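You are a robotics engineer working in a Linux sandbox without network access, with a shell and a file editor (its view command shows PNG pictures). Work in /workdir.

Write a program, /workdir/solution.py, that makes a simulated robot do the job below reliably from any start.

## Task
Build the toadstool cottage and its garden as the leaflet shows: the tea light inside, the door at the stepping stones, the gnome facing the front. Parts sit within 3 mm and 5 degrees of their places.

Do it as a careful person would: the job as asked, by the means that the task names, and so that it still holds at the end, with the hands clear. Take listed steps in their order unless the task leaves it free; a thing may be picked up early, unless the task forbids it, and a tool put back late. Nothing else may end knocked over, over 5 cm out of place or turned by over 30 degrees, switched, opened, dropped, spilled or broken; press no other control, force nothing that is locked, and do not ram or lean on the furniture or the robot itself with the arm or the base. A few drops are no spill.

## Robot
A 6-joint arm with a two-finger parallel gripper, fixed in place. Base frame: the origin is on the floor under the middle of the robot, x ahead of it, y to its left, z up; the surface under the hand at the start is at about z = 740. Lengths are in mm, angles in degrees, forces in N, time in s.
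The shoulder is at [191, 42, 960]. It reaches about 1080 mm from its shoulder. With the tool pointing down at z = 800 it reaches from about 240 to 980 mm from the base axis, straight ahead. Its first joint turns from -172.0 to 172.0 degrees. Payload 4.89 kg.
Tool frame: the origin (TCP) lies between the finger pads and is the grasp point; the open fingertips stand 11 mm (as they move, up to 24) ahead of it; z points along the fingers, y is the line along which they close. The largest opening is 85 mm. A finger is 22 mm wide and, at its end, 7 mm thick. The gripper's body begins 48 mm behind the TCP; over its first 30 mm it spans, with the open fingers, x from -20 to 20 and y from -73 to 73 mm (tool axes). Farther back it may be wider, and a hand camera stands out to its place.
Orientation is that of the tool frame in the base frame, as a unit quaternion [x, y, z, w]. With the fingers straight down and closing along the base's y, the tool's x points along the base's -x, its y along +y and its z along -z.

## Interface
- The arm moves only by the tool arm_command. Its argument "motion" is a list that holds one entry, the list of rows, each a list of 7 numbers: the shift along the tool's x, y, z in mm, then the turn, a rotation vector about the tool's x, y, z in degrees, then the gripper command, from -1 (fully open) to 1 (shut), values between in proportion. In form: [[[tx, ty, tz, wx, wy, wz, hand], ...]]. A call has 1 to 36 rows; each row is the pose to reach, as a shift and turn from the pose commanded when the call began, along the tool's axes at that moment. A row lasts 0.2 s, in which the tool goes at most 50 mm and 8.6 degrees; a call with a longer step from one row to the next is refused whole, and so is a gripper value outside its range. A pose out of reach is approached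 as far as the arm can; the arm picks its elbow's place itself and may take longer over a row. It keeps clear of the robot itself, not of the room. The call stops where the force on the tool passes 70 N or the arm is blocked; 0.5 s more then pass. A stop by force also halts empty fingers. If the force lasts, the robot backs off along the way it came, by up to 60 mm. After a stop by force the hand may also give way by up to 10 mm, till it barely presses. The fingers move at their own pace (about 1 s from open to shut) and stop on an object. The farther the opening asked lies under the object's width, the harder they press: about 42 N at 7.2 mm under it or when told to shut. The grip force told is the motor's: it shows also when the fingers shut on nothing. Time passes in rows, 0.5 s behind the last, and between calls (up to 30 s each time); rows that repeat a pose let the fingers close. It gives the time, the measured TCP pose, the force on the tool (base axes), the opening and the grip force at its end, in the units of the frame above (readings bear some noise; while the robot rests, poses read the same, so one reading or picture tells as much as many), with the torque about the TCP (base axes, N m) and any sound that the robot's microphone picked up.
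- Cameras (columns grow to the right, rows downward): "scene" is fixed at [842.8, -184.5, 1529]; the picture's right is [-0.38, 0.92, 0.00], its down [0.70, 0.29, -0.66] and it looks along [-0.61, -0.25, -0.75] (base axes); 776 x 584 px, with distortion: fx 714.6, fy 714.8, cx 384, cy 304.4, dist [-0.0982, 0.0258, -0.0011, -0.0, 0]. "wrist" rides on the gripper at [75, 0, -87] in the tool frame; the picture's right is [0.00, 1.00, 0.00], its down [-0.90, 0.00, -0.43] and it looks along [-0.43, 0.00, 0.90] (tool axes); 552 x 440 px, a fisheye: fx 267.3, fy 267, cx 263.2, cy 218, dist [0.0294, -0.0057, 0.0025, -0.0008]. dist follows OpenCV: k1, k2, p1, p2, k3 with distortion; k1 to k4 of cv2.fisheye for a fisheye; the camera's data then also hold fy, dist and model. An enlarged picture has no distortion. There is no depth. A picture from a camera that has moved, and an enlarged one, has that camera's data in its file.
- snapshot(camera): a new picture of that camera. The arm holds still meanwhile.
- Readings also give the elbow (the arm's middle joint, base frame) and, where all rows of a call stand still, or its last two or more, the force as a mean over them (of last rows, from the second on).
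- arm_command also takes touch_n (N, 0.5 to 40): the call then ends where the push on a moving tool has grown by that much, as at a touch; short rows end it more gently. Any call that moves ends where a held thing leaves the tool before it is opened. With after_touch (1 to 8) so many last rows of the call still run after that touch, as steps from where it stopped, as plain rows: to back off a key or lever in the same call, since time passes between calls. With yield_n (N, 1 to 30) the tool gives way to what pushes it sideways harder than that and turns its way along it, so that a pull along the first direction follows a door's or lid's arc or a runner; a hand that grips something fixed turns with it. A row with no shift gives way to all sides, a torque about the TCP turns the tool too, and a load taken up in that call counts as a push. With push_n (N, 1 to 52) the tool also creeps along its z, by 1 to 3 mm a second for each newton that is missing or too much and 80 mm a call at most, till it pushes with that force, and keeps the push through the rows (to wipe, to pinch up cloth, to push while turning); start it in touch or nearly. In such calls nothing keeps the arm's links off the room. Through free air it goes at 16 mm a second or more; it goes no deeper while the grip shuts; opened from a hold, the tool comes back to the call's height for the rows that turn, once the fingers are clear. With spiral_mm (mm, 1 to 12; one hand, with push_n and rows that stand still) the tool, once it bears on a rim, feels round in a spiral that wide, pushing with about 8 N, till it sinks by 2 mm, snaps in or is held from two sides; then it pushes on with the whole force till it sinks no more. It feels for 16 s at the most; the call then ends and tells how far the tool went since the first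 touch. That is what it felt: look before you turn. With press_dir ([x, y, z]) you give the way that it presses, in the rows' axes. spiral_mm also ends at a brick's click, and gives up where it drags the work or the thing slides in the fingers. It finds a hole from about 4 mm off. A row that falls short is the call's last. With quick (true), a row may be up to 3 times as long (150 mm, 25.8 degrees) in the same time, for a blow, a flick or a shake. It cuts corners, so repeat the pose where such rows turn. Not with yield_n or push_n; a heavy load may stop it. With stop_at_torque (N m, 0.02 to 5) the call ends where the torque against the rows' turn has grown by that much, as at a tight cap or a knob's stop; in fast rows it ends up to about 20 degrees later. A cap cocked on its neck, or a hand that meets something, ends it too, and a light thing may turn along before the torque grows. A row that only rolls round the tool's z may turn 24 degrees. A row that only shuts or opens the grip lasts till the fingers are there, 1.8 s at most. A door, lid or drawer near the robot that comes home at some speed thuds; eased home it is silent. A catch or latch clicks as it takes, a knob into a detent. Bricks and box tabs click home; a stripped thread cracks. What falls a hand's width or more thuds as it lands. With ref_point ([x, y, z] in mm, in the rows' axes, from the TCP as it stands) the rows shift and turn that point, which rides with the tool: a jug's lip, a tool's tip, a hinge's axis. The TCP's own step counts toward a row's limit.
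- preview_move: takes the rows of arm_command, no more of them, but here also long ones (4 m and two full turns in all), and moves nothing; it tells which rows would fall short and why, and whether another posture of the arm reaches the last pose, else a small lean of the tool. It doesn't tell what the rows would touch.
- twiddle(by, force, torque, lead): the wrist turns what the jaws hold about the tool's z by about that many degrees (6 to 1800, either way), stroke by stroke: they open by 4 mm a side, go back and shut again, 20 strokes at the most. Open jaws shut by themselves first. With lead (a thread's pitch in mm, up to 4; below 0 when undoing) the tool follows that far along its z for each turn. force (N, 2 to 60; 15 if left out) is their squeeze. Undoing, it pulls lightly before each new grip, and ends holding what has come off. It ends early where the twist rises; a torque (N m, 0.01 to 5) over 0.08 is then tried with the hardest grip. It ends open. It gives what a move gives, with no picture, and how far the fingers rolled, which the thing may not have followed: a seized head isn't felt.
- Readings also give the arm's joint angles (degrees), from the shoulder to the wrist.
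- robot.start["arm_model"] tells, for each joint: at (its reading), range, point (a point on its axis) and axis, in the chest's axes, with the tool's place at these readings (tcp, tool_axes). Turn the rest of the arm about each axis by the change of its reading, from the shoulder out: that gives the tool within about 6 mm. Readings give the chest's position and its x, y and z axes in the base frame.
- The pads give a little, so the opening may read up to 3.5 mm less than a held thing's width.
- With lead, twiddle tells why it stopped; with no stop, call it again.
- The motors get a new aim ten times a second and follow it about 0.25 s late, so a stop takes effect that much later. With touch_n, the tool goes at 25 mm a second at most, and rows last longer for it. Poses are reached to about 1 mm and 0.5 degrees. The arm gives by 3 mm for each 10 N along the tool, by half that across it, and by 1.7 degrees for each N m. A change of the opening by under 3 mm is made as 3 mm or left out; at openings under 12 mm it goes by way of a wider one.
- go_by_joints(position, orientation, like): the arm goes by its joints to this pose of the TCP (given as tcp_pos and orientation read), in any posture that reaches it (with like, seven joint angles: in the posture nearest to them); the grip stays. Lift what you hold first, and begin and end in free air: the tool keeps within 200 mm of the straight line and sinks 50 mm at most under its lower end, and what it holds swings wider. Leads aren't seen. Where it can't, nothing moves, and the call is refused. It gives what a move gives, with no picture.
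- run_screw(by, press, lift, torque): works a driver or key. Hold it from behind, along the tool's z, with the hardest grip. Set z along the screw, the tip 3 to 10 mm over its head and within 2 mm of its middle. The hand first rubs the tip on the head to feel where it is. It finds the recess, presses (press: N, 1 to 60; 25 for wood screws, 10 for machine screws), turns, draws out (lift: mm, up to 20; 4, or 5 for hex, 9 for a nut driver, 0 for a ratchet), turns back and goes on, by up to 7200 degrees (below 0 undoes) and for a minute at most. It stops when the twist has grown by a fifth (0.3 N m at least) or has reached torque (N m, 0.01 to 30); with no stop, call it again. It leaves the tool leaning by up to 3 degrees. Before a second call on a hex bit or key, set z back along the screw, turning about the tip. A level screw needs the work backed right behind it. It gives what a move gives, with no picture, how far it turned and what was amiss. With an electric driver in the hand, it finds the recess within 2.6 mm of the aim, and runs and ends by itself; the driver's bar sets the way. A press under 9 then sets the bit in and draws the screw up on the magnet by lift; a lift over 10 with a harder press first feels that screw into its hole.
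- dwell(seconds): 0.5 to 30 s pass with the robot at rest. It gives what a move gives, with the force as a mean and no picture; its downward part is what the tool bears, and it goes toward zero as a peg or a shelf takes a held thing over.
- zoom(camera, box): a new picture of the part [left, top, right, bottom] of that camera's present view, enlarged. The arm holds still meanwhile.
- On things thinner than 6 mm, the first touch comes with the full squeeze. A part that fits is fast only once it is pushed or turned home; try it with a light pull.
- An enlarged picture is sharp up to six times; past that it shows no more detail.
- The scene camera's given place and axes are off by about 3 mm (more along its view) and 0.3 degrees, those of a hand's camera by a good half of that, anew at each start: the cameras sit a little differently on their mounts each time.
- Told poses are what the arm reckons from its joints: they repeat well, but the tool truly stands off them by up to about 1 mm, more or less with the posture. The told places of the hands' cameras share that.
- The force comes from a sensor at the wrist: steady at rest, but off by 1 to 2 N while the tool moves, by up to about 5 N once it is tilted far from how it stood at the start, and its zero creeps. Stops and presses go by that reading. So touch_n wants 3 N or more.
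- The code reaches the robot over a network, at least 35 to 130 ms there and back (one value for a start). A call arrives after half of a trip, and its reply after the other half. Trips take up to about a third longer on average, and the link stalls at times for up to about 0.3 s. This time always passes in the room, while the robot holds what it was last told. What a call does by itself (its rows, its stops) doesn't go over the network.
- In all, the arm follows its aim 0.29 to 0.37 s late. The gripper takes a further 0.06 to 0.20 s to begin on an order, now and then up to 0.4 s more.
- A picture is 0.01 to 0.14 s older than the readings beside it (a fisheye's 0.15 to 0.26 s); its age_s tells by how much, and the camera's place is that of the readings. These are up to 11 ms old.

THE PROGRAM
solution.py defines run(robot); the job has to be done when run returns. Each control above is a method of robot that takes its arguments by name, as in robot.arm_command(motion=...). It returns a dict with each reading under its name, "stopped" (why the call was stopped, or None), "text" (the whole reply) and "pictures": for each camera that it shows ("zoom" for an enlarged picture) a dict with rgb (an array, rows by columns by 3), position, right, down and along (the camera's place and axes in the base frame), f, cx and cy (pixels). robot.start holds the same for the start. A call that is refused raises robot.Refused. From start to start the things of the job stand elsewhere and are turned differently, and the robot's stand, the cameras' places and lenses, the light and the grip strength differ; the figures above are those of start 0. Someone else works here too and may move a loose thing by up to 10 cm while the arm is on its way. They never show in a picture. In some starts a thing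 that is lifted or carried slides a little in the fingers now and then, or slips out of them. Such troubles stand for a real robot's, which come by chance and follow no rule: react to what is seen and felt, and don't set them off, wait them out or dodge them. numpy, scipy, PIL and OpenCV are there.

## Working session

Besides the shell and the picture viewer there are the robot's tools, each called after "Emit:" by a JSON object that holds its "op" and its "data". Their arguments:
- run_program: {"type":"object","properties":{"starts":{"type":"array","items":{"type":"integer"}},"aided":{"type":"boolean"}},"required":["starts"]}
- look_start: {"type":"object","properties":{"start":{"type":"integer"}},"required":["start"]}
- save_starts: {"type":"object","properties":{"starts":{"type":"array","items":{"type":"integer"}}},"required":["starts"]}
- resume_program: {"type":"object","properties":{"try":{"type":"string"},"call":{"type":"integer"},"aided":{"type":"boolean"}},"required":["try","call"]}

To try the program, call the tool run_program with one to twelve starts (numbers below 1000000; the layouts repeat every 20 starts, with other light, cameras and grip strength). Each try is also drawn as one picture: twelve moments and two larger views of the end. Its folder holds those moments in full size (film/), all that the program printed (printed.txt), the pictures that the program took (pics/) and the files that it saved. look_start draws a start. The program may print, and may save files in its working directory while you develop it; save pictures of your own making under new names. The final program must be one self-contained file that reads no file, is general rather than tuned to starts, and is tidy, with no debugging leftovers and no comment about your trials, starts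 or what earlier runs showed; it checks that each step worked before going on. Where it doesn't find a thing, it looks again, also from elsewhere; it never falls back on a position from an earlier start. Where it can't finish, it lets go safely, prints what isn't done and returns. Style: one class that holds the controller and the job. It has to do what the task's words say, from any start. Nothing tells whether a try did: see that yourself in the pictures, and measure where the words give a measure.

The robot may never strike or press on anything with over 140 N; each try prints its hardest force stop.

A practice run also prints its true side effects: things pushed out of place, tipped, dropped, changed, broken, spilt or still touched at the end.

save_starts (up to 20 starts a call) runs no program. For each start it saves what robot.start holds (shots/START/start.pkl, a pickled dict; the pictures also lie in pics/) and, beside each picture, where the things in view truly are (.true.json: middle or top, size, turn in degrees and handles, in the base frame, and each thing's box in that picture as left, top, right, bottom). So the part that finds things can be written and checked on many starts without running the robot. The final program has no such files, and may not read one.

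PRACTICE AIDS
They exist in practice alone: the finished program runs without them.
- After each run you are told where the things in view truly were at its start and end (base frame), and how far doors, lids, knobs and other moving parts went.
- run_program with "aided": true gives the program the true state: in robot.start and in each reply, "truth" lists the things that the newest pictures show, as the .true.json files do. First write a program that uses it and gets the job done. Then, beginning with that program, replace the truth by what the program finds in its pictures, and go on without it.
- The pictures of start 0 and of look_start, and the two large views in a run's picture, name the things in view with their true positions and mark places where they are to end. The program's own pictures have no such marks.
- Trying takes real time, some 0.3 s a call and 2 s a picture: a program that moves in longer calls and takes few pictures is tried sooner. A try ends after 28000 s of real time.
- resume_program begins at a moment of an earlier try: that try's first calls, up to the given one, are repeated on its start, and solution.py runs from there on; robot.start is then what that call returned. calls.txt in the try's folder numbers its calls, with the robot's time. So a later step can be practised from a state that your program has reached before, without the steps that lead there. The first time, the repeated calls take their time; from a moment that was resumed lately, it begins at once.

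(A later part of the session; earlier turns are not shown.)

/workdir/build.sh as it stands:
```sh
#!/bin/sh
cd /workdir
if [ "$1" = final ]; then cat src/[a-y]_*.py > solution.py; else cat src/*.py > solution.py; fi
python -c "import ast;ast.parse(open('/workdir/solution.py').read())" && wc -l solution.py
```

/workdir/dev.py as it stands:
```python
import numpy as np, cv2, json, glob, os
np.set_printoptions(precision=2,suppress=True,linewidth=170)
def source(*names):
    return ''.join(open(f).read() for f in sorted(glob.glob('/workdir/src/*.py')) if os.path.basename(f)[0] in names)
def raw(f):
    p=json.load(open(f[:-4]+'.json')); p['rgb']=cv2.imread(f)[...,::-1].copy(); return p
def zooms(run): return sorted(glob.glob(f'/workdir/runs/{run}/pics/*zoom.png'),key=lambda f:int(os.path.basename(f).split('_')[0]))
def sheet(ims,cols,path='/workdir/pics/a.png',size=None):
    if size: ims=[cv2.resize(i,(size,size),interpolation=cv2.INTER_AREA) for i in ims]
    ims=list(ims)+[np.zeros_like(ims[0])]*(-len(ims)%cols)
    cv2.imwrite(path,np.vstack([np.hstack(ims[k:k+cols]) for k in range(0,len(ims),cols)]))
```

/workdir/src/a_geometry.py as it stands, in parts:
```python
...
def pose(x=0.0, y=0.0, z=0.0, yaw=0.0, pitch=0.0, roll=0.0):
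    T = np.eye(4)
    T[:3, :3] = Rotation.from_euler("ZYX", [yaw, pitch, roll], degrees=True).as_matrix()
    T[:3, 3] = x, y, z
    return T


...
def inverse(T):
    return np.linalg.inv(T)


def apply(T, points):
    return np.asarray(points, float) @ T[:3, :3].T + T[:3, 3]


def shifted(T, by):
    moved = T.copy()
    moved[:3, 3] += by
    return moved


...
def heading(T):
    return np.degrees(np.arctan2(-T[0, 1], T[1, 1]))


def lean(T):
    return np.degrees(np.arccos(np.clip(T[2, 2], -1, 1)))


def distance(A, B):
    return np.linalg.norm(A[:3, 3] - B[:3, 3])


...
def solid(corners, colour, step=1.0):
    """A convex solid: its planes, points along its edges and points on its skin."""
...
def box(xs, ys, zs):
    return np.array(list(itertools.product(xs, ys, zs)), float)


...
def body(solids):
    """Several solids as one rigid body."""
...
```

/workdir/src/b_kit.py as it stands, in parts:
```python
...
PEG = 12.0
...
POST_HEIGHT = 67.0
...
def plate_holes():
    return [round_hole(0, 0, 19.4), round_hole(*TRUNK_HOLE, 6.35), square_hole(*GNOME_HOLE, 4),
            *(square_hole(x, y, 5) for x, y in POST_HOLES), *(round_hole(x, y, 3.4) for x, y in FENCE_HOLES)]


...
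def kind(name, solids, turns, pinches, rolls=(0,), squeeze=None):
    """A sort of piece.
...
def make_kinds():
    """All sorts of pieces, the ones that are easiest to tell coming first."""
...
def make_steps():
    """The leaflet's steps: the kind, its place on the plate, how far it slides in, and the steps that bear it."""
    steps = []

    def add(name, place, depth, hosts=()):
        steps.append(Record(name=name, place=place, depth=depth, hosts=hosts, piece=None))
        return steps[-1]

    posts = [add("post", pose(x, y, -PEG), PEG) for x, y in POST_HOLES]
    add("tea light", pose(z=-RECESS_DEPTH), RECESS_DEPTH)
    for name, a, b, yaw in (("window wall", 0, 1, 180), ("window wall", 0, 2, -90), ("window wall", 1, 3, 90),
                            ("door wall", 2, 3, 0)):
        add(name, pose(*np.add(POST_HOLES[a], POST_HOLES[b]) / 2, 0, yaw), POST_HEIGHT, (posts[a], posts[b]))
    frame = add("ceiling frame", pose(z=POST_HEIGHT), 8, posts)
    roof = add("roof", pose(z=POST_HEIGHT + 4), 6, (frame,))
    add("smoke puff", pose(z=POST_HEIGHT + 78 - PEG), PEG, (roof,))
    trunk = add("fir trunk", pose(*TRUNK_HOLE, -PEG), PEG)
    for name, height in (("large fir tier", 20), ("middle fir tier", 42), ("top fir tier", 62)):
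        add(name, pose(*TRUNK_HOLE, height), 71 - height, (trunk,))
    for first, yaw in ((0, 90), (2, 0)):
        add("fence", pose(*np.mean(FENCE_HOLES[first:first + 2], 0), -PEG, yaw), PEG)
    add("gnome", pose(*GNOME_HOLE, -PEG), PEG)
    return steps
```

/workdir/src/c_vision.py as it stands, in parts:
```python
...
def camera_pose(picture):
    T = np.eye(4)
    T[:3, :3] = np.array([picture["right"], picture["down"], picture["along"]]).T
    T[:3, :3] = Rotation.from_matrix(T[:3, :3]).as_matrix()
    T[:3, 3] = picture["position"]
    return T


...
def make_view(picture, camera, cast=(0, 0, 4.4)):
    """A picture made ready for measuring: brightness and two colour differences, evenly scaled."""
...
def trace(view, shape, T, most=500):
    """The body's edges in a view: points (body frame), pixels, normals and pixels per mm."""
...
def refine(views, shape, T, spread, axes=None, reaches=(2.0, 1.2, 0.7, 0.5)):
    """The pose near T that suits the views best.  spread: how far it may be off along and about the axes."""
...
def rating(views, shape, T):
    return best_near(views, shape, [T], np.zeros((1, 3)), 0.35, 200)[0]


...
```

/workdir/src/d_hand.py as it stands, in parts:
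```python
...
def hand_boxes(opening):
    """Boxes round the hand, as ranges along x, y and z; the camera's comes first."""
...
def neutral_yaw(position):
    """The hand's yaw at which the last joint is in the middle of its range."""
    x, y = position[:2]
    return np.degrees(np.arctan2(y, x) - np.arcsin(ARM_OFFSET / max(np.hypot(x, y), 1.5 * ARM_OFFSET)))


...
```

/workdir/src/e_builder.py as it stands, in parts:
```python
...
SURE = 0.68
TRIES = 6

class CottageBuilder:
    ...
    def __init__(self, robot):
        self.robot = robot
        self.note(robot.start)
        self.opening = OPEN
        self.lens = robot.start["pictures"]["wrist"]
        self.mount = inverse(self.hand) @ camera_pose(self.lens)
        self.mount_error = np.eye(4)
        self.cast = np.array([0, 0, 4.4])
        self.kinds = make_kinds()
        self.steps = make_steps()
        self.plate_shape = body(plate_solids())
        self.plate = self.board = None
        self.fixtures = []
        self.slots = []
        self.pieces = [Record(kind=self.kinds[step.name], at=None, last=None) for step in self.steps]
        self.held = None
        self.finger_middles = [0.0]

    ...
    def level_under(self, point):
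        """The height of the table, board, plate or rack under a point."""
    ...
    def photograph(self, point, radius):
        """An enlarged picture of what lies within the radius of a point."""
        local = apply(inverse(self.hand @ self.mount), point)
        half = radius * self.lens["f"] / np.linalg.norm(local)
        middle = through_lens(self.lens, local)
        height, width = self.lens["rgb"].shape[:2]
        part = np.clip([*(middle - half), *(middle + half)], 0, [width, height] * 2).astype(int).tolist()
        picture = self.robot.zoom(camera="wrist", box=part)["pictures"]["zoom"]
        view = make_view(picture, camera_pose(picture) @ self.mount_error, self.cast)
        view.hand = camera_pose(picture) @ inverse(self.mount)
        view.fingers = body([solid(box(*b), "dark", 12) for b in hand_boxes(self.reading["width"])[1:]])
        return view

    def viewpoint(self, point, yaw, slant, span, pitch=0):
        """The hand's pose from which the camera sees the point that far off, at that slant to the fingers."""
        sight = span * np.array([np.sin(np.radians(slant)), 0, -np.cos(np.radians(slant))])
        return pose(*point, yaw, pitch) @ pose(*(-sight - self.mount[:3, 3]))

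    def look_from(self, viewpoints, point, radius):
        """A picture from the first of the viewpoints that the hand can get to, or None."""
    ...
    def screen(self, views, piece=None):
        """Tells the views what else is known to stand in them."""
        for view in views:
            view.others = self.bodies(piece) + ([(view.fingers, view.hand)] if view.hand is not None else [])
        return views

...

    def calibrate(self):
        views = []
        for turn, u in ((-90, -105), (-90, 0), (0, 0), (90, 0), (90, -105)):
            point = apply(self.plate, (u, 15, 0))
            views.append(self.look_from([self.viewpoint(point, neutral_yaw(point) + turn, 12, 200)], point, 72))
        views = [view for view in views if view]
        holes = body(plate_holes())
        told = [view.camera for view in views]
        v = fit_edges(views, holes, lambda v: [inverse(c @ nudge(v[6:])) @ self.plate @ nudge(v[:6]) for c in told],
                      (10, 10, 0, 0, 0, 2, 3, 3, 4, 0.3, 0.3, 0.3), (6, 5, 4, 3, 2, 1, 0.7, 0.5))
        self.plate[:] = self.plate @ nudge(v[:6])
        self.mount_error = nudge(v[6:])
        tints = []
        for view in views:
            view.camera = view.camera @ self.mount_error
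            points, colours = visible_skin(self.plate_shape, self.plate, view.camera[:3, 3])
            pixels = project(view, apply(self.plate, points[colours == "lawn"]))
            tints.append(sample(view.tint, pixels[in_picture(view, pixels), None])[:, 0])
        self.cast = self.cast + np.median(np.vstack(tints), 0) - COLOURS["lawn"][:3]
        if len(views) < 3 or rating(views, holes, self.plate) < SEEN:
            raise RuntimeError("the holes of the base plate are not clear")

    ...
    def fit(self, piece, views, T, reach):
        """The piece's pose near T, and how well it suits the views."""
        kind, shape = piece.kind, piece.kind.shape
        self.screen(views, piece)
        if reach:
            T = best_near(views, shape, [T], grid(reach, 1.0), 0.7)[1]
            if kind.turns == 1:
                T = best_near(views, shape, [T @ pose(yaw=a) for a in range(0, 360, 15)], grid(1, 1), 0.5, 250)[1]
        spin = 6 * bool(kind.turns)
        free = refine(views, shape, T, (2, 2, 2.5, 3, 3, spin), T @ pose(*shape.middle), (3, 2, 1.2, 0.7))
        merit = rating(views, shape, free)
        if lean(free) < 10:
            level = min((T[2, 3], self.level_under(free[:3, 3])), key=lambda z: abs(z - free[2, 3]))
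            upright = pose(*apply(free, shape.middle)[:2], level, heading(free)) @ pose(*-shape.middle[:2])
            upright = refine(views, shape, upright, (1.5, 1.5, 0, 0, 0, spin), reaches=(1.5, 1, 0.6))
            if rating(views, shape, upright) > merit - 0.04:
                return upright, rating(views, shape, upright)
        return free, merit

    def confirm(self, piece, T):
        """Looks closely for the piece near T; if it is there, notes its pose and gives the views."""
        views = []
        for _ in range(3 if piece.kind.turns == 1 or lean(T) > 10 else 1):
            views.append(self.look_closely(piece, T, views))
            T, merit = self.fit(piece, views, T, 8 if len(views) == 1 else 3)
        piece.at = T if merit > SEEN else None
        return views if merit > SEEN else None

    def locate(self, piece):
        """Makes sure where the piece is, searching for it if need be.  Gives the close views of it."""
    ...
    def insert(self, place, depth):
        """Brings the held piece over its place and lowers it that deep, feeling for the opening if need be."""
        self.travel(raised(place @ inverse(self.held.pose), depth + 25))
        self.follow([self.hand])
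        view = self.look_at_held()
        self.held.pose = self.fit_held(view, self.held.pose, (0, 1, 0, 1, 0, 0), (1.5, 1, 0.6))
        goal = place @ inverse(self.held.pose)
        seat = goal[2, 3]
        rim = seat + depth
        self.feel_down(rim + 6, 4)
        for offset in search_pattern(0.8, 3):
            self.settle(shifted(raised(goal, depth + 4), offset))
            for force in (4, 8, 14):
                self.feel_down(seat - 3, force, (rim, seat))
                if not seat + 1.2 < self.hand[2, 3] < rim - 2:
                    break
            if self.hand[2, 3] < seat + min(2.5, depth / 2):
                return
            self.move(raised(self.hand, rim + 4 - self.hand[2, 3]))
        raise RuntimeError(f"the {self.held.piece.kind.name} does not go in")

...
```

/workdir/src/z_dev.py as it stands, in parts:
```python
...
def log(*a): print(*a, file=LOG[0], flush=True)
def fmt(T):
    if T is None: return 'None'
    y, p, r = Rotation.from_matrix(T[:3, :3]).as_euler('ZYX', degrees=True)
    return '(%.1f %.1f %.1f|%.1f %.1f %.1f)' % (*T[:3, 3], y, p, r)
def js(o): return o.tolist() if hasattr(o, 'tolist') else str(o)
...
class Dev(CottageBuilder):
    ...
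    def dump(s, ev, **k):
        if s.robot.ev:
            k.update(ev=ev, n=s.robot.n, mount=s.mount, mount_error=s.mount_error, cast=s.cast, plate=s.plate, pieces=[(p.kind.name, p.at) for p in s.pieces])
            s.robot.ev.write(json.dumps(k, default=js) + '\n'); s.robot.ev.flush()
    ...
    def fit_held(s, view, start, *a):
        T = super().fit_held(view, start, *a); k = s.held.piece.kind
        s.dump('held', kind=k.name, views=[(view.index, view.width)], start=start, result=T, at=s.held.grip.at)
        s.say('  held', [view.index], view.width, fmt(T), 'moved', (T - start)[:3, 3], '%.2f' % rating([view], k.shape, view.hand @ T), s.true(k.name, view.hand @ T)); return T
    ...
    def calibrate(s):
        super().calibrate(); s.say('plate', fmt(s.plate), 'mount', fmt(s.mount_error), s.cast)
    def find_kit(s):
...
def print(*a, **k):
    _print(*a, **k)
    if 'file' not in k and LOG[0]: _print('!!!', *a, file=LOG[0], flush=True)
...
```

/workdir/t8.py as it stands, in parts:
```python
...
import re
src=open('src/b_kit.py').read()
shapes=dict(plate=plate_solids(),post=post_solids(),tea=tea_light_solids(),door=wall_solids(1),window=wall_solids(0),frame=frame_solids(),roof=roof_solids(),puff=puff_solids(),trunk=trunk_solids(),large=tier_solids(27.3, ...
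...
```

```bash
cd /workdir
python - <<'E'
p='src/b_kit.py'; s=open(p).read()
s=s.replace('pose(z=POST_HEIGHT + 4), 6, (frame,))','pose(z=POST_HEIGHT + 0.5), 9.5, (frame,))')
s=s.replace('pose(z=POST_HEIGHT + 78 - PEG)','pose(z=POST_HEIGHT + 74.5 - PEG)')
open(p,'w').write(s)
p='src/e_builder.py'; s=open(p).read()
s=s.replace("        self.mount_error = np.eye(4)\n","        self.mount_error = np.eye(4)\n        self.told_offset = np.zeros(3)\n")
s=s.replace('''        view = make_view(picture, camera_pose(picture) @ self.mount_error, self.cast)
        view.hand = camera_pose(picture) @ inverse(self.mount)
''','''        told = shifted(camera_pose(picture), -self.told_offset)
        view = make_view(picture, told @ self.mount_error, self.cast)
        view.hand = told @ inverse(self.mount)
''')
a=s.index('    def calibrate(self):'); b=s.index('        holes = body(plate_holes())')
s=s[:a]+'''    def calibrate(self):
        """Finds how the camera really sits on the hand, from pictures of the plate's holes from all sides."""
        views, hands = [], []
        for turn, u, pitch in ((-90, -105, 0), (-90, 0, 20), (0, 0, 0), (0, -105, -15), (90, 0, 0), (90, -105, 20)):
            point = apply(self.plate, (u, 15, 0))
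            view = self.look_from([self.viewpoint(point, neutral_yaw(point) + turn, 12, 200, pitch)], point, 72)
            if view:
                views.append(view)
                hands.append(self.hand)
        if len(views) < 4:
            raise RuntimeError("the camera cannot get round the base plate")
        terms = np.vstack([np.c_[T[:3, :3], np.eye(3)] for T in hands])
        misses = np.concatenate([(view.camera - T @ self.mount)[:3, 3] for view, T in zip(views, hands)])
        on_hand, self.told_offset = np.linalg.solve(terms.T @ terms + 0.005 * np.eye(6), terms.T @ misses).reshape(2, 3)
        self.mount = shifted(self.mount, on_hand)
'''+s[b:]
s=s.replace("        told = [view.camera for view in views]\n","        told = [shifted(view.camera, -self.told_offset) for view in views]\n")
s=s.replace('''        for view in views:
            view.camera = view.camera @ self.mount_error
''','''        for view, camera in zip(views, told):
            view.camera = camera @ self.mount_error
''')
s=s.replace("if len(views) < 3 or rating(views, holes","if rating(views, holes")
a=s.index('        spin = 6 * bool(kind.turns)'); b=s.index('    def confirm(')
s=s[:a]+'''        spin = 6 * bool(kind.turns)
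        free = refine(views, shape, T, (2, 2, 2.5, 3, 3, spin), T @ pose(*shape.middle), (3, 2, 1.2, 0.7))
        choices = [(rating(views, shape, free), free)]
        if lean(free) < 12:
            for level in self.levels_for(kind, free):
                eye, middle = views[0].camera[:3, 3], apply(free, shape.middle)
                if len(views) == 1:
                    middle = eye + (middle - eye) * (level + shape.middle[2] - eye[2]) / (middle[2] - eye[2])
                upright = pose(*middle[:2], level, heading(free)) @ pose(*-shape.middle[:2])
                upright = refine(views, shape, upright, (1.5, 1.5, 0, 0, 0, spin), reaches=(2, 1.2, 0.6))
                choices.append((rating(views, shape, upright) + (0.04 if len(views) > 1 else 0.12), upright))
        T = max(choices, key=lambda choice: choice[0])[1]
        return T, rating(views, shape, T)

    def levels_for(self, kind, T):
        """The heights at which a piece of that kind may stand near T."""
        seats = self.slots + [(step.name, self.plate @ step.place) for step in self.steps]
        levels = [seat[2, 3] for name, seat in seats if name == kind.name and distance(seat, T) < 8]
        return levels or [self.level_under(T[:3, 3])]

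'''+s[b:]
s=s.replace('''        self.held.pose = self.fit_held(view, self.held.pose, (0, 1, 0, 1, 0, 0), (1.5, 1, 0.6))
''','''        self.fit_held(self.held.view, self.held.pose, (2, 1, 2, 1, 3, 1), (3, 2, 1.2, 0.7, 0.5))
        self.fit_held(view, self.held.pose, (2, 1, 2, 1, 3, 1), (3, 2, 1.2, 0.7, 0.5))
        self.held.pose = self.fit_held(view, self.held.pose, (0, 1, 0, 1, 0, 0), (1.5, 1, 0.6))
''')
s=s.replace("TRIES = 6","TRIES = 3")
open(p,'w').write(s)
p='src/z_dev.py'; s=open(p).read()
s=s.replace("'mount', fmt(s.mount_error), s.cast)","'mount', fmt(s.mount_error), s.mount[:3, 3], s.told_offset, s.cast)")
s=s.replace("mount=s.mount,","mount=s.mount, told_offset=s.told_offset,")
open(p,'w').write(s)
E
./build.sh
```

```text
1556 solution.py
```

Emit:
{"op": "run_program", "data": {"starts": [0,2,3,4], "aided": true}}

```text
start 0: the program ran to its end; ended at 1189 s after 1074 calls; force stops 0; side effects: none; picture: runs/015_start0/film.png
truly, at the start (base frame, mm): grooved corner post middle [539.0, -424.0, 794.0], turned -180.0 degrees; grooved corner post middle [489.0, -424.0, 794.0], turned -180.0 degrees; grooved corner post middle [439.0, -424.0, 794.0], turned -180.0 degrees; grooved corner post middle [389.0, -425.0, 794.0], turned -180.0 degrees; battery tea light middle [331.0, -431.0, 764.0], turned 171.0 degrees; cream window wall middle [495.0, -550.0, 782.0], turned -180.0 degrees; cream window wall middle [495.0, -588.0, 782.0], turned -180.0 degrees; cream window wall middle [495.0, -626.0, 782.0], turned -180.0 degrees; brown door wall middle [495.0, -512.0, 782.0], turned -180.0 degrees; square ceiling frame middle [44.0, -391.0, 761.0], turned -180.0 degrees; red toadstool roof middle [52.0, -566.0, 784.0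], turned -180.0 degrees; grey smoke puff middle [500.0, -391.0, 767.0], turned -116.0 degrees; fir trunk middle [539.0, -346.0, 791.0], turned -180.0 degrees; large fir tier middle [239.0, -413.0, 758.0], turned -180.0 degrees; middle fir tier middle [157.0, -413.0, 757.0], turned -180.0 degrees; top fir tier middle [157.0, -324.0, 761.0], turned 8.0 degrees
truly, at the end (base frame, mm): grooved corner post middle [284.0, -527.0, 797.0], turned 180.0 degrees; grooved corner post middle [360.0, -527.0, 797.0], turned -179.0 degrees; grooved corner post middle [284.0, -603.0, 797.0], turned -180.0 degrees; grooved corner post middle [360.0, -603.0, 797.0], turned 180.0 degrees; cream window wall middle [360.0, -565.0, 798.0], turned 90.0 degrees; cream window wall middle [284.0, -566.0, 798.0], turned 90.0 degrees; brown door wall middle [323.0, -527.0, 798.0], turned -179.0 degrees; square ceiling frame middle [322.0, -565.0, 837.0], turned -180.0 degrees; red toadstool roof middle [323.0, -565.0, 871.0], turned -180.0 degrees; grey smoke puff middle [323.0, -565.0, 916.0], turned -168.0 degrees; large fir tier middle [199.0, -588.0, 795.0], turned 135.0 degrees; middle fir tier middle [199.0, -589.0, 816.0], turned 166.0 degrees; top fir tier middle [199.0, -589.0, 840.0], turned 10.0 degrees; white picket fence middle [206.0, -494.0, 774.0], turned -180.0 degrees; white picket fence middle [169.0, -528.0, 774.0], turned 90.0 degrees; blue felt gnome middle [245.0, -516.0, 785.0], turned -180.0 degrees
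The cottage and its garden are built.

start 2: the program ran to its end; ended at 1219 s after 1134 calls; force stops 0; side effects: none; picture: runs/015_start2/film.png
truly, at the start (base frame, mm): grooved corner post middle [539.0, -574.0, 794.0], turned -180.0 degrees; grooved corner post middle [489.0, -574.0, 794.0], turned -180.0 degrees; grooved corner post middle [439.0, -574.0, 794.0], turned -180.0 degrees; grooved corner post middle [389.0, -575.0, 794.0], turned -180.0 degrees; battery tea light middle [314.0, -567.0, 764.0], turned -180.0 degrees; cream window wall middle [495.0, -700.0, 782.0], turned -180.0 degrees; cream window wall middle [495.0, -738.0, 782.0], turned -180.0 degrees; cream window wall middle [495.0, -776.0, 782.0], turned -180.0 degrees; brown door wall middle [495.0, -662.0, 782.0], turned -180.0 degrees; square ceiling frame middle [44.0, -541.0, 761.0], turned -180.0 degrees; red toadstool roof middle [52.0, -716.0, 784.0], turned -180.0 degrees; grey smoke puff middle [560.0, -613.0, 767.0], turned -35.0 degrees; fir trunk middle [539.0, -496.0, 791.0], turned -180.0 degrees; large fir tier middle [239.0, -563.0, 758.0], turned -180.0 degrees; middle fir tier middle [167.0, -477.0, 757.0], turned 114.0 degrees; top fir tier middle [451.0, -448.0, 761.0], turned 74.0 degrees
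truly, at the end (base frame, mm): grooved corner post middle [284.0, -677.0, 797.0], turned -179.0 degrees; grooved corner post middle [360.0, -676.0, 797.0], turned -180.0 degrees; grooved corner post middle [284.0, -753.0, 797.0], turned 180.0 degrees; grooved corner post middle [360.0, -753.0, 797.0], turned 180.0 degrees; cream window wall middle [360.0, -716.0, 798.0], turned 90.0 degrees; cream window wall middle [284.0, -715.0, 798.0], turned 90.0 degrees; brown door wall middle [323.0, -676.0, 798.0], turned -179.0 degrees; square ceiling frame middle [322.0, -715.0, 837.0], turned -180.0 degrees; red toadstool roof middle [322.0, -715.0, 871.0], turned -180.0 degrees; grey smoke puff middle [322.0, -715.0, 916.0], turned -168.0 degrees; large fir tier middle [197.0, -739.0, 795.0], turned 136.0 degrees; middle fir tier middle [197.0, -740.0, 816.0], turned 101.0 degrees; top fir tier middle [197.0, -740.0, 840.0], turned 45.0 degrees; white picket fence middle [206.0, -643.0, 774.0], turned -180.0 degrees; white picket fence middle [169.0, -678.0, 774.0], turned 90.0 degrees; blue felt gnome middle [259.0, -701.0, 777.0], turned -158.0 degrees
Trying again: the arm did not get there (None).
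Trying again: the gnome does not sit right.
Trying again: the camera cannot get a view of the gnome.
Trying again: the camera cannot get a view of the gnome.
Stopped: the gnome could not be put in place
Not done: gnome

start 3: the program ran to its end; ended at 580 s after 545 calls; force stops 0; side effects: none; picture: runs/015_start3/film.png
truly, at the start (base frame, mm): grooved corner post middle [489.0, -624.0, 794.0], turned -180.0 degrees; grooved corner post middle [439.0, -624.0, 794.0], turned -180.0 degrees; grooved corner post middle [389.0, -624.0, 794.0], turned -180.0 degrees; grooved corner post middle [339.0, -625.0, 794.0], turned -180.0 degrees; battery tea light middle [264.0, -617.0, 764.0], turned -180.0 degrees; cream window wall middle [445.0, -750.0, 782.0], turned -180.0 degrees; cream window wall middle [445.0, -788.0, 782.0], turned -180.0 degrees; cream window wall middle [445.0, -826.0, 782.0], turned -180.0 degrees; brown door wall middle [445.0, -712.0, 782.0], turned -180.0 degrees; square ceiling frame middle [-6.0, -591.0, 761.0], turned -180.0 degrees; red toadstool roof middle [2.0, -766.0, 784.0], turned -180.0 degrees; grey smoke puff middle [439.0, -590.0, 767.0], turned -173.0 degrees; fir trunk middle [489.0, -546.0, 791.0], turned -180.0 degrees; large fir tier middle [189.0, -613.0, 758.0], turned -180.0 degrees; middle fir tier middle [84.0, -518.0, 757.0], turned 89.0 degrees; top fir tier middle [347.0, -505.0, 761.0], turned 93.0 degrees
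truly, at the end (base frame, mm): grooved corner post middle [234.0, -727.0, 797.0], turned 180.0 degrees; grooved corner post middle [310.0, -726.0, 797.0], turned -180.0 degrees; grooved corner post middle [234.0, -803.0, 797.0], turned -180.0 degrees; grooved corner post middle [310.0, -802.0, 797.0], turned 179.0 degrees; battery tea light middle [272.0, -765.0, 776.0], turned -179.0 degrees; cream window wall middle [272.0, -802.0, 798.0], turned -179.0 degrees; cream window wall middle [310.0, -765.0, 798.0], turned 90.0 degrees; cream window wall middle [445.0, -826.0, 782.0], turned 180.0 degrees; brown door wall middle [445.0, -712.0, 782.0], turned -180.0 degrees; square ceiling frame middle [-6.0, -591.0, 761.0], turned -180.0 degrees; red toadstool roof middle [2.0, -766.0, 784.0], turned -180.0 degrees; grey smoke puff middle [439.0, -590.0, 767.0], turned -173.0 degrees; fir trunk middle [489.0, -546.0, 791.0], turned -180.0 degrees; large fir tier middle [189.0, -613.0, 758.0], turned -180.0 degrees; middle fir tier middle [84.0, -518.0, 757.0], turned 89.0 degrees; top fir tier middle [347.0, -505.0, 761.0], turned 93.0 degrees
Trying again: there is no clear way for the hand.
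Trying again: there is no clear way for the hand.
Trying again: there is no clear way for the hand.
Stopped: the window wall could not be put in place
While withdrawing: the arm did not get there (None)
Not done: window wall, door wall, ceiling frame, roof, smoke puff, fir trunk, large fir tier, middle fir tier, top fir tier, fence, fence, gnome

start 4: the program ran to its end; ended at 50 s after 48 calls; force stops 0; side effects: none; picture: runs/015_start4/film.png
truly, at the start (base frame, mm): grooved corner post middle [589.0, -524.0, 794.0], turned -180.0 degrees; grooved corner post middle [539.0, -524.0, 794.0], turned -180.0 degrees; grooved corner post middle [489.0, -524.0, 794.0], turned -180.0 degrees; grooved corner post middle [439.0, -525.0, 794.0], turned -180.0 degrees; battery tea light middle [364.0, -517.0, 764.0], turned -180.0 degrees; cream window wall middle [545.0, -650.0, 782.0], turned -180.0 degrees; cream window wall middle [545.0, -688.0, 782.0], turned -180.0 degrees; cream window wall middle [545.0, -726.0, 782.0], turned -180.0 degrees; brown door wall middle [545.0, -612.0, 782.0], turned -180.0 degrees; square ceiling frame middle [94.0, -491.0, 761.0], turned -180.0 degrees; red toadstool roof middle [102.0, -666.0, 784.0], turned -180.0 degrees; grey smoke puff middle [576.0, -577.0, 767.0], turned 137.0 degrees; fir trunk middle [589.0, -446.0, 791.0], turned -180.0 degrees; large fir tier middle [289.0, -513.0, 758.0], turned -180.0 degrees; middle fir tier middle [207.0, -513.0, 757.0], turned -180.0 degrees; top fir tier middle [404.0, -398.0, 761.0], turned -136.0 degrees
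truly, at the end (base frame, mm): grooved corner post middle [589.0, -524.0, 794.0], turned -180.0 degrees; grooved corner post middle [539.0, -524.0, 794.0], turned -180.0 degrees; grooved corner post middle [489.0, -524.0, 794.0], turned -180.0 degrees; grooved corner post middle [439.0, -525.0, 794.0], turned -180.0 degrees; battery tea light middle [364.0, -517.0, 764.0], turned -180.0 degrees; cream window wall middle [545.0, -650.0, 782.0], turned -180.0 degrees; cream window wall middle [545.0, -688.0, 782.0], turned -180.0 degrees; cream window wall middle [545.0, -726.0, 782.0], turned -180.0 degrees; brown door wall middle [545.0, -612.0, 782.0], turned -180.0 degrees; square ceiling frame middle [94.0, -491.0, 761.0], turned -180.0 degrees; red toadstool roof middle [102.0, -666.0, 784.0], turned -180.0 degrees; grey smoke puff middle [576.0, -577.0, 767.0], turned 137.0 degrees; fir trunk middle [589.0, -446.0, 791.0], turned -180.0 degrees; large fir tier middle [289.0, -513.0, 758.0], turned -180.0 degrees; middle fir tier middle [207.0, -513.0, 757.0], turned -180.0 degrees; top fir tier middle [404.0, -398.0, 761.0], turned -136.0 degrees
Stopped: the holes of the base plate are not clear
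Not done: post, post, post, post, tea light, window wall, window wall, window wall, door wall, ceiling frame, roof, smoke puff, fir trunk, large fir tier, middle fir tier, top fir tier, fence, fence, gnome
```

```bash
cd /workdir; cat > lg.sh <<'E'
#!/bin/sh
# compact log: lg.sh run
grep -v "fingers\|  cand" runs/$1/log.txt | sed 's/ moved \[[^]]*\]//; s/TRUE //; s/ \+/ /g' | cut -c1-${2:-140}
E
chmod +x lg.sh; ./lg.sh 015_start0 | grep "STEP\|stop\|seated\|plate\|!!!" | awk '{ $1="";$2=""; printf "%s", $0; if ($0 ~ /seated|plate/) print "" }' | sed 's/cpu [0-9]*//; s/to z //g' | cut -c1-260; grep -A25 "STEP gnome" runs/015_start2/log.txt | cut -c1-160; tail -12 runs/015_start3/log.txt | cut -c1-160; cat runs/015_start4/log.txt
```

```text
  stop 3 777.8 at [241.5, -563.2, 790.0] [-0.3, -0.7, 0.0] 0.0  plate (322.2 -564.6 765.9|0.2 0.0 0.0) mount (0.1 0.2 -0.1|0.1 0.0 -0.1) [-74.95 -0.1 87.04] [ 0.91 1.5 -0.43] [-0.03 -0.01 4.33]
  STEP post   stop 4 836.3 at [360.2, -602.6, 838.4] [0.7, -0.2, 0.6] 18.0  seated (-0.4 0.1 -0.9|-0.2 0.1 -0.2)
  STEP post   stop 4 836.7 at [284.4, -602.8, 838.9] [0.7, 0.1, 0.6] 18.0  seated (0.0 0.1 -0.8|-0.2 0.0 0.0)
  STEP post   stop 4 836.5 at [359.7, -526.1, 838.6] [0.5, -0.7, 0.4] 18.0  seated (-0.0 -0.1 -0.9|-0.0 -0.1 -0.2)
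  STEP post   stop 4 836.5 at [283.7, -526.9, 838.8] [-0.4, -0.4, 0.5] 18.0  seated (-0.0 -0.0 -0.7|-0.2 -0.2 0.2)
  STEP tea light   stop 4 787.1 at [322.0, -564.2, 789.6] [-0.2, -0.8, 0.6] 36.0  seated (-0.2 0.1 -0.5|-0.2 -0.0 0.1)
  STEP window wall   stop 4 835.0 at [322.0, -603.3, 838.2] [-0.2, -0.4, 0.9] 6.0  seated (-0.4 -0.1 0.2|-0.0 0.2 0.2)
  STEP window wall   stop 4 835.0 at [359.1, -564.3, 838.4] [0.1, -0.7, 1.2] 6.0  seated (-0.0 -0.2 0.4|-0.2 -0.1 0.4)
  STEP window wall   seated (0.6 -0.1 -0.0|0.1 0.0 0.0)
  STEP door wall   stop 4 834.1 at [323.5, -527.4, 837.0] [0.1, -0.4, 0.2] 6.0  seated (0.6 -0.5 -0.1|0.2 0.0 -0.1)
  STEP ceiling frame   stop 4 849.9 at [322.5, -603.9, 852.3] [-0.3, -0.6, 1.0] 22.8  seated (0.2 -0.3 -0.6|0.0 0.0 -0.1)
  STEP roof   stop 4 911.0 at [323.6, -564.8, 914.7] [-0.1, -0.3, 1.1] 21.2  seated (-0.7 -0.4 0.7|0.0 -0.1 0.1)
  STEP smoke puff   stop 4 936.7 at [321.5, -564.4, 939.9] [0.4, -0.8, 1.4] 16.8  seated (0.4 0.5 0.2|-0.1 -0.2 -0.1)
  STEP fir trunk   seated (-0.1 -0.0 -2.1|-0.0 -0.1 0.1)
  STEP large fir tier   seated (-0.2 0.2 -2.1|-0.3 0.1 0.1)
  STEP middle fir tier   seated (-0.2 0.1 -2.2|0.1 0.3 -0.0)
  STEP top fir tier   stop 4 850.4 at [198.4, -588.9, 855.0] [0.0, -0.8, 2.4] 31.5  seated (-0.5 -1.1 0.6|-0.0 -0.3 -0.2)
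  STEP fence   stop 4 797.0 at [168.6, -527.5, 800.8] [-0.3, -0.5, 0.7] 6.0  seated (0.1 -0.0 0.8|0.3 -0.1 0.2)
  STEP fence   stop 4 797.2 at [205.6, -493.7, 800.6] [0.3, -0.8, 1.1] 6.0  seated (-0.1 -0.5 0.4|-0.0 -0.0 0.0)
  STEP gnome   stop 4 792.7 at [241.7, -511.7, 794.6] [1.5, -0.9, -0.5] 20.5  seated (0.0 0.0 -1.1|0.1 -0.0 0.0)
  cottage and its garden are built.
 974  1026 STEP gnome cpu 87
 980  1031   fit gnome [124] (447.5 -497.7 750.1|1.3 0.0 0.0) 0.69 moved [ 0.3  -0.56  0.  ] 
 986  1036   fit gnome [124, 125] (447.0 -497.8 750.1|-0.7 0.0 0.0) 0.67 moved [-0.51 -0.06  0.  ] 
 992  1042   fit gnome [124, 125, 126] (446.8 -497.7 750.1|-1.5 0.0 0.0) 0.66 moved [-0.18  0.1   0.  ] 
 994  1042   plan 24.6s cost 4.6 grip (-2.5 4.4 41.9|-60.0 -15.0 0.0) 38 hand (243.1 -661.3 796.0|-59.9 -15.0 0.0)
 999  1067   fit gnome [124, 125, 126, 127] (447.1 -497.6 750.1|-0.4 0.0 0.0) 0.65 moved [0.28 0.06 0.  ] 
1004  1078    fingers 20 20.6
1006  1080   held [128] 20.6 (-6.2 -1.6 -42.1|60.7 8.8 12.2) moved [ 0.   -1.27  0.01] 0.36 
1012  1086   held [128] 20.6 (-3.7 -1.6 -44.3|60.5 8.5 11.2) moved [ 2.54  0.06 -2.19] 0.39 
1012  1086   held [129] 20.6 (-4.0 -1.6 -43.5|60.8 8.4 10.8) moved [ 2.24  0.03 -1.39] 0.44 
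1012  1086   held [129] 20.6 (-6.2 -1.8 -42.1|60.7 9.0 12.1) moved [ 0.   -0.15  0.  ] 0.41 
1019  1096    stop 4 to z 793.4 at [243.6, -660.8, 807.2] [-0.9, -0.7, 0.7] 20.6 
1026  1105    stop 4 to z 793.4 at [244.6, -660.9, 806.9] [-0.3, -0.4, 1.0] 20.6 
1033  1114    stop 4 to z 793.4 at [244.2, -660.8, 806.6] [-0.9, -0.5, 1.5] 20.6 
1040  1122    stop 4 to z 793.4 at [242.9, -661.0, 806.5] [-0.3, -0.7, 0.9] 20.6 
1044  1127    stop 4 to z 793.4 at [242.5, -661.4, 806.2] [-0.6, -1.0, 0.8] 20.6 
1045  1129    stop 8 to z 793.4 at [242.7, -662.2, 803.8] [0.2, -1.2, 1.1] 20.6 
1046  1132   seated (-1.2 -0.3 -1.2|-0.2 -0.3 0.0)
1061  1147   fit gnome [130, 131] (247.2 -666.3 754.1|4.8 0.0 0.0) 0.01 moved [ 1.54 -0.63  0.  ] 
!!! Trying again: the gnome does not sit right.
1068  1154   fit gnome [132] (251.8 -663.6 766.2|-147.8 0.0 0.0) 0.02 moved [ 4.66  2.73 12.15] 
1074  1160   fit gnome [132, 133] (250.6 -664.2 766.2|163.8 0.0 0.0) 0.04 moved [-1.23 -0.65  0.  ] 
!!! Trying again: the camera cannot get a view of the gnome.
1081  1165   fit gnome [134] (253.3 -669.3 766.2|-175.7 0.0 0.0) 0.01 moved [ 6.12 -2.97 12.15] 
1088  1172   fit gnome [134, 135] (249.7 -670.1 766.2|-177.0 0.0 0.0) 0.05 moved [-3.65 -0.8   0.  ] 
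1094  1178   fit gnome [134, 135, 136] (249.7 -669.9 766.2|-177.4 0.0 0.0) 0.05 moved [0.01 0.13 0.  ] 
 524   558    fingers 0.0 6.1
 526   559   held [67] 6.1 (0.1 -0.3 -72.1|0.1 -0.1 -0.2) moved [-0.   -0.26  0.  ] 0.56 TRUE d=[ 2.1 -0.3  1.2] yaw 0 tilt 1
!!! Trying again: there is no clear way for the hand.
!!! Stopped: the window wall could not be put in place
 534   561   held [67] 6.1 (0.1 -0.6 -72.2|-0.5 0.1 -0.3) moved [ 0.02 -0.36 -0.15] 0.55 TRUE d=[ 0.9  0.  38.3] yaw 0 tilt 0
 534   561   held [68] 6.1 (1.1 -0.4 -72.9|-0.4 -0.2 -0.1) moved [ 1.03 -0.15 -0.79] 0.62 TRUE d=[ 0.4 -0.2  2.4] yaw 0 tilt 0
 534   561   held [68] 6.1 (0.1 0.0 -72.1|0.1 -0.1 0.0) moved [ 0.    0.28 -0.  ] 0.62 TRUE d=[ 1.3 -0.6  1.6] yaw 0 tilt 0
 541   572    stop 4 to z 817.5 at [442.9, -825.6, 829.5] [0.3, -0.2, -0.6] 6.1 
 542   575   seated (0.1 -0.1 0.1|0.1 0.0 -0.2)
 545   580    stop None to z 1005.4 at [442.4, -824.1, 894.3] [0.0, 0.7, -0.3] 84.8 
!!! While withdrawing: the arm did not get there (None)
!!! Not done: window wall, door wall, ceiling frame, roof, smoke puff, fir trunk, large fir tier, middle fir tier, top fir tier, fence, fence, gnome
   6     7   cand 131 1.4s 0.78(368.1 -660.7 765.7|0.1 0.0 0.0)
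   6     7   square 1 (-52.6 67.9 0.0|0.2 0.0 0.0)
  10    17    stop 3 to z 777.8 at [287.5, -660.8, 789.3] [0.5, -0.9, 1.1] 0.0 
!!! Stopped: the holes of the base plate are not clear
!!! Not done: post, post, post, post, tea light, window wall, window wall, window wall, door wall, ceiling frame, roof, smoke puff, fir trunk, large fir tier, middle fir tier, top fir tier, fence, fence, gnome
```

View /workdir/runs/015_start0/film.png

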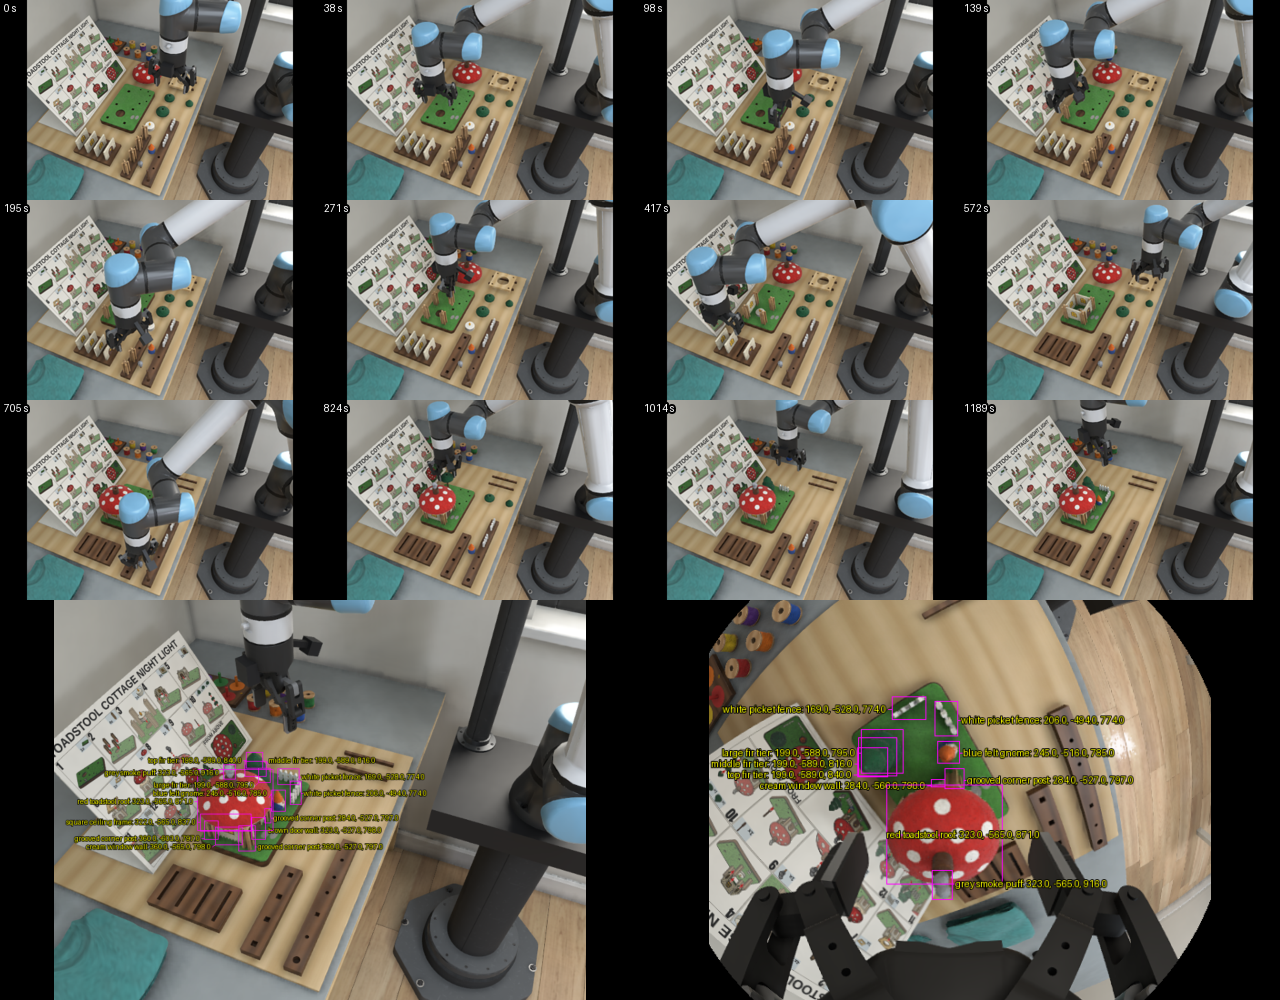

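```bash
cd /workdir
cat > rp.py <<'E'
from dev import *
exec(source('a','b','c','d'))
import sys,re
def replies(run): return [json.loads(l) for l in open(f'/workdir/runs/{run}/replies.txt')]
def events(run): return [json.loads(l) for l in open(f'/workdir/runs/{run}/events.txt')]
K=make_kinds(); A=np.array
def fmt(T):
    import warnings; warnings.filterwarnings('ignore','Gimbal')
    y, p, r = Rotation.from_matrix(T[:3, :3]).as_euler('ZYX', degrees=True)
    return '(%.1f %.1f %.1f|%.1f %.1f %.1f)' % (*T[:3, 3], y, p, r)
def vec(T): return np.r_[T[:3,3],Rotation.from_matrix(T[:3,:3]).as_rotvec(degrees=True)]
_Z={}
def getview(run,e,index,width):
    if run not in _Z: _Z[run]=zooms(run)
    p=raw(_Z[run][index]); told=shifted(camera_pose(p),-A(e['told_offset']))
    v=make_view(p,told@A(e['mount_error']),e['cast']); v.hand=told@inverse(A(e['mount'])); v.index=index; v.width=width
    v.fingers=body([solid(box(*b),'dark',12) for b in hand_boxes(width)[1:]]); v.others=[(v.fingers,v.hand)]
    return v
def overlay(view,items,size=400,gamma=.75):
    zoom=size/view.rgb.shape[0]
    im=(255*(view.rgb/255)**gamma).astype(np.uint8)[...,::-1].copy()
    im=cv2.resize(im,(size,size),interpolation=cv2.INTER_AREA)
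    for (sh,T),c in zip(items,((255,0,255),(255,255,0),(0,255,255))):
        for p in trace(view,sh,T,3000).pixels: cv2.circle(im,(int(round(((p[0]+.5)*zoom-.5)*8)),int(round(((p[1]+.5)*zoom-.5)*8))),4,c,-1,cv2.LINE_AA,3)
    cv2.putText(im,str(getattr(view,'index','')),(3,14),0,.5,(255,255,255),1)
    return im
E
python - <<'E'
from rp import *
for run in ('015_start0','015_start2'):
    H=[e for e in events(run) if e['ev']=='held']
    for i in range(0,len(H)-3,4):
        a,r,h,_=H[i:i+4]; P=pose(*apply(A(a['result']),a['at']))
        d=lambda X,Y:vec(inverse(P)@A(X)@inverse(A(Y))@P).round(1)
        print('%-16s'%a['kind'],'grip',d(a['result'],a['start'])[[1,3]],'ref',d(r['result'],a['result']),'hover-ref',d(h['result'],r['result']))
Z=zooms('015_start4'); sheet([cv2.imread(f) for f in Z[1:7]],6,size=260)
E
```

```text
post             grip [-0.4  0.2] ref [ 0.9  0.   0.2 -0.  -0.1 -0. ] hover-ref [ 0.5  0.1 -0.5 -0.1  0.2 -0.1]
post             grip [0.2 0.3] ref [ 0.8  0.   0.9  0.  -0.3  0. ] hover-ref [ 0.2  0.  -0.3 -0.   0.2 -0.2]
post             grip [ 0.1 -0.2] ref [ 0.6 -0.   0.  -0.   0.  -0. ] hover-ref [-0.  -0.  -0.1 -0.  -0.3 -0.1]
post             grip [-0.1  0.2] ref [ 0.6  0.   0.5 -0.  -0.5  0.1] hover-ref [-0.   0.   0.3 -0.1  0.2 -0.2]
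tea light        grip [-0.3 -0.1] ref [-0.2 -0.1  0.7  0.2  0.7 -0. ] hover-ref [-0.1 -0.   0.2 -0.1 -0.1 -0. ]
window wall      grip [ 0.1 -0.3] ref [ 1.   0.1 -2.   0.3 -1.4  0.3] hover-ref [-0.6 -0.1  1.9 -0.2  0.1  0.2]
window wall      grip [ 0.2 -0.1] ref [-0.1 -0.1  0.6 -0.2  1.2 -0.2] hover-ref [ 1.4  0.1 -2.2  0.2 -3.1  0. ]
window wall      grip [ 0.3 -0.1] ref [ 1.2 -0.  -1.6  0.  -1.5 -0.2] hover-ref [-0.8  0.   0.3 -0.2 -0.6  0.1]
door wall        grip [-0.  -0.2] ref [ 2.1  0.1 -1.9  0.3 -1.6  0. ] hover-ref [-0.5  0.1  0.7  0.1  0.2 -0. ]
ceiling frame    grip [-0.6  0. ] ref [ 0.2 -0.1 -0.2 -0.  -0.1 -0. ] hover-ref [ 0.   0.  -0.  -0.1  0.1 -0. ]
roof             grip [-0.1  0.5] ref [ 0.1 -0.1  0.2  0.   0.  -0.1] hover-ref [-0.2 -0.1  0.2 -0.1 -0.1 -0.1]
smoke puff       grip [ 0.1 -0.1] ref [ 0.4  0.   0.1 -0.1 -0.4 -0. ] hover-ref [-0.1 -0.1  0.7  0.1  0.8  0.2]
fir trunk        grip [ 0.6 -0.8] ref [ 0.1  0.   0.2  0.  -0.3  0. ] hover-ref [ 0.1 -0.   0.1  0.2  0.1  0. ]
large fir tier   grip [-0.  -0.1] ref [ 0.2  0.1  1.7  0.4 -4.6  0. ] hover-ref [ 0.  -0.  -0.1  0.1  0.2  0.1]
middle fir tier  grip [0.1 0.4] ref [ 0.5  0.3  1.5  0.1 -4.6  0. ] hover-ref [ 0.   0.   0.1  0.2 -0.4 -0. ]
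top fir tier     grip [-0.8 -1. ] ref [-1.3  0.3  2.1  0.8 -1.1 -0. ] hover-ref [-0.  -0.5  0.6 -1.5 -1.4 -0. ]
fence            grip [-0.5 -0.6] ref [ 0.8 -0.  -0.3 -0.   0.5 -0.1] hover-ref [ 0.2  0.3 -0.2 -0.   0.1  1. ]
fence            grip [0.1 0. ] ref [ 0.3  0.  -0.3  0.1 -0.8  0.2] hover-ref [ 0.4 -0.  -0.3 -0.2  1.6 -0.1]
gnome            grip [-0.5  0.4] ref [ 1.1 -0.4 -2.2 -0.9  1.7 -0.2] hover-ref [ 0.   0.7  1.1  0.1 -0.8 -0.1]
post             grip [-0.2  0.7] ref [-0.1 -0.   0.2 -0.  -0.8 -0.2] hover-ref [ 0.7  0.1 -1.  -0.1  0.3 -0.2]
post             grip [0.4 0.2] ref [ 0.2 -0.   1.   0.  -0.2 -0.1] hover-ref [ 0.3  0.1 -0.3 -0.1 -0.  -0.1]
post             grip [ 0.5 -0.5] ref [-0.  -0.   0.4  0.  -0.  -0. ] hover-ref [-0.2 -0.   0.4  0.1 -0.3 -0.2]
post             grip [-0.3  0.3] ref [-0.2 -0.   0.6  0.  -0.4  0.1] hover-ref [-0.1 -0.   0.4 -0.  -0.1 -0.1]
tea light        grip [ 0.1 -0.5] ref [-0.6  0.1  0.8  0.3  0.7 -0. ] hover-ref [-0.1 -0.   0.2  0.  -0.2 -0. ]
window wall      grip [ 0. -0.] ref [ 1.7  0.  -2.3  0.3 -2.2 -0.3] hover-ref [-0.6 -0.1  1.9 -0.4  1.4  0.1]
window wall      grip [-0.6 -1. ] ref [ 0.1 -0.   0.9  0.   1.2  0.1] hover-ref [ 1.3  0.1 -2.2  0.4 -3.1  0.2]
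window wall      grip [ 0.3 -0.5] ref [ 1.  -0.  -1.4 -0.1 -2.  -0.1] hover-ref [0.1 0.  0.2 0.3 0.5 0. ]
door wall        grip [ 0.2 -0.8] ref [ 1.2  0.1 -1.2  0.8 -2.4 -0. ] hover-ref [-0.2 -0.1  0.9 -0.3  1.7  0.1]
ceiling frame    grip [-1.2  1. ] ref [-0.4  0.1 -0.7 -0.5 -0.   0.2] hover-ref [ 0.   0.1 -0.2 -0.2 -0.  -0.1]
roof             grip [ 0.1 -0.1] ref [-0.7  0.1  0.1 -0.1 -0.1 -0.2] hover-ref [-0.2 -0.   0.2 -0.1 -0.  -0. ]
smoke puff       grip [ 0.4 -1. ] ref [-0.5  0.1  1.3 -0.4  1.  -0.1] hover-ref [ 0.2  0.  -0.4  0.   0.3 -0. ]
fir trunk        grip [-0.1  0.2] ref [ 0.4  0.  -0.8 -0.1  0.1  0. ] hover-ref [-0.8 -0.4  1.1  0.6 -0.5  0. ]
large fir tier   grip [ 0.4 -0.5] ref [-0.5 -0.1  1.9  0.2 -4.6  0.1] hover-ref [-0.   0.  -0.   0.1  0.1  0. ]
middle fir tier  grip [-0.1 -0.4] ref [-0.4 -0.3  1.1 -0.3 -4.  -0. ] hover-ref [ 0.2  0.2 -0.2  0.4 -0.2  0.1]
top fir tier     grip [ 0.2 -0.5] ref [-1.1 -0.6  0.3 -0.6  0.6 -0. ] hover-ref [-0.3  0.2  1.4  0.2 -2.1  0. ]
fence            grip [0.6 0.1] ref [ 0.2 -0.  -0.2 -0.1  0.7 -0.1] hover-ref [ 0.3  0.3 -0.5 -0.2  0.1  0.9]
fence            grip [ 0.  -0.1] ref [ 0.4  0.1  0.   0.1 -0.4  0.3] hover-ref [-0.2  0.   0.3  0.1 -0.   0. ]
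gnome            grip [-0.8 -1.1] ref [ 2.1  0.1 -2.1 -0.2 -1.  -0. ] hover-ref [-0.4  0.   0.8 -0.1 -0.3  0.4]
```

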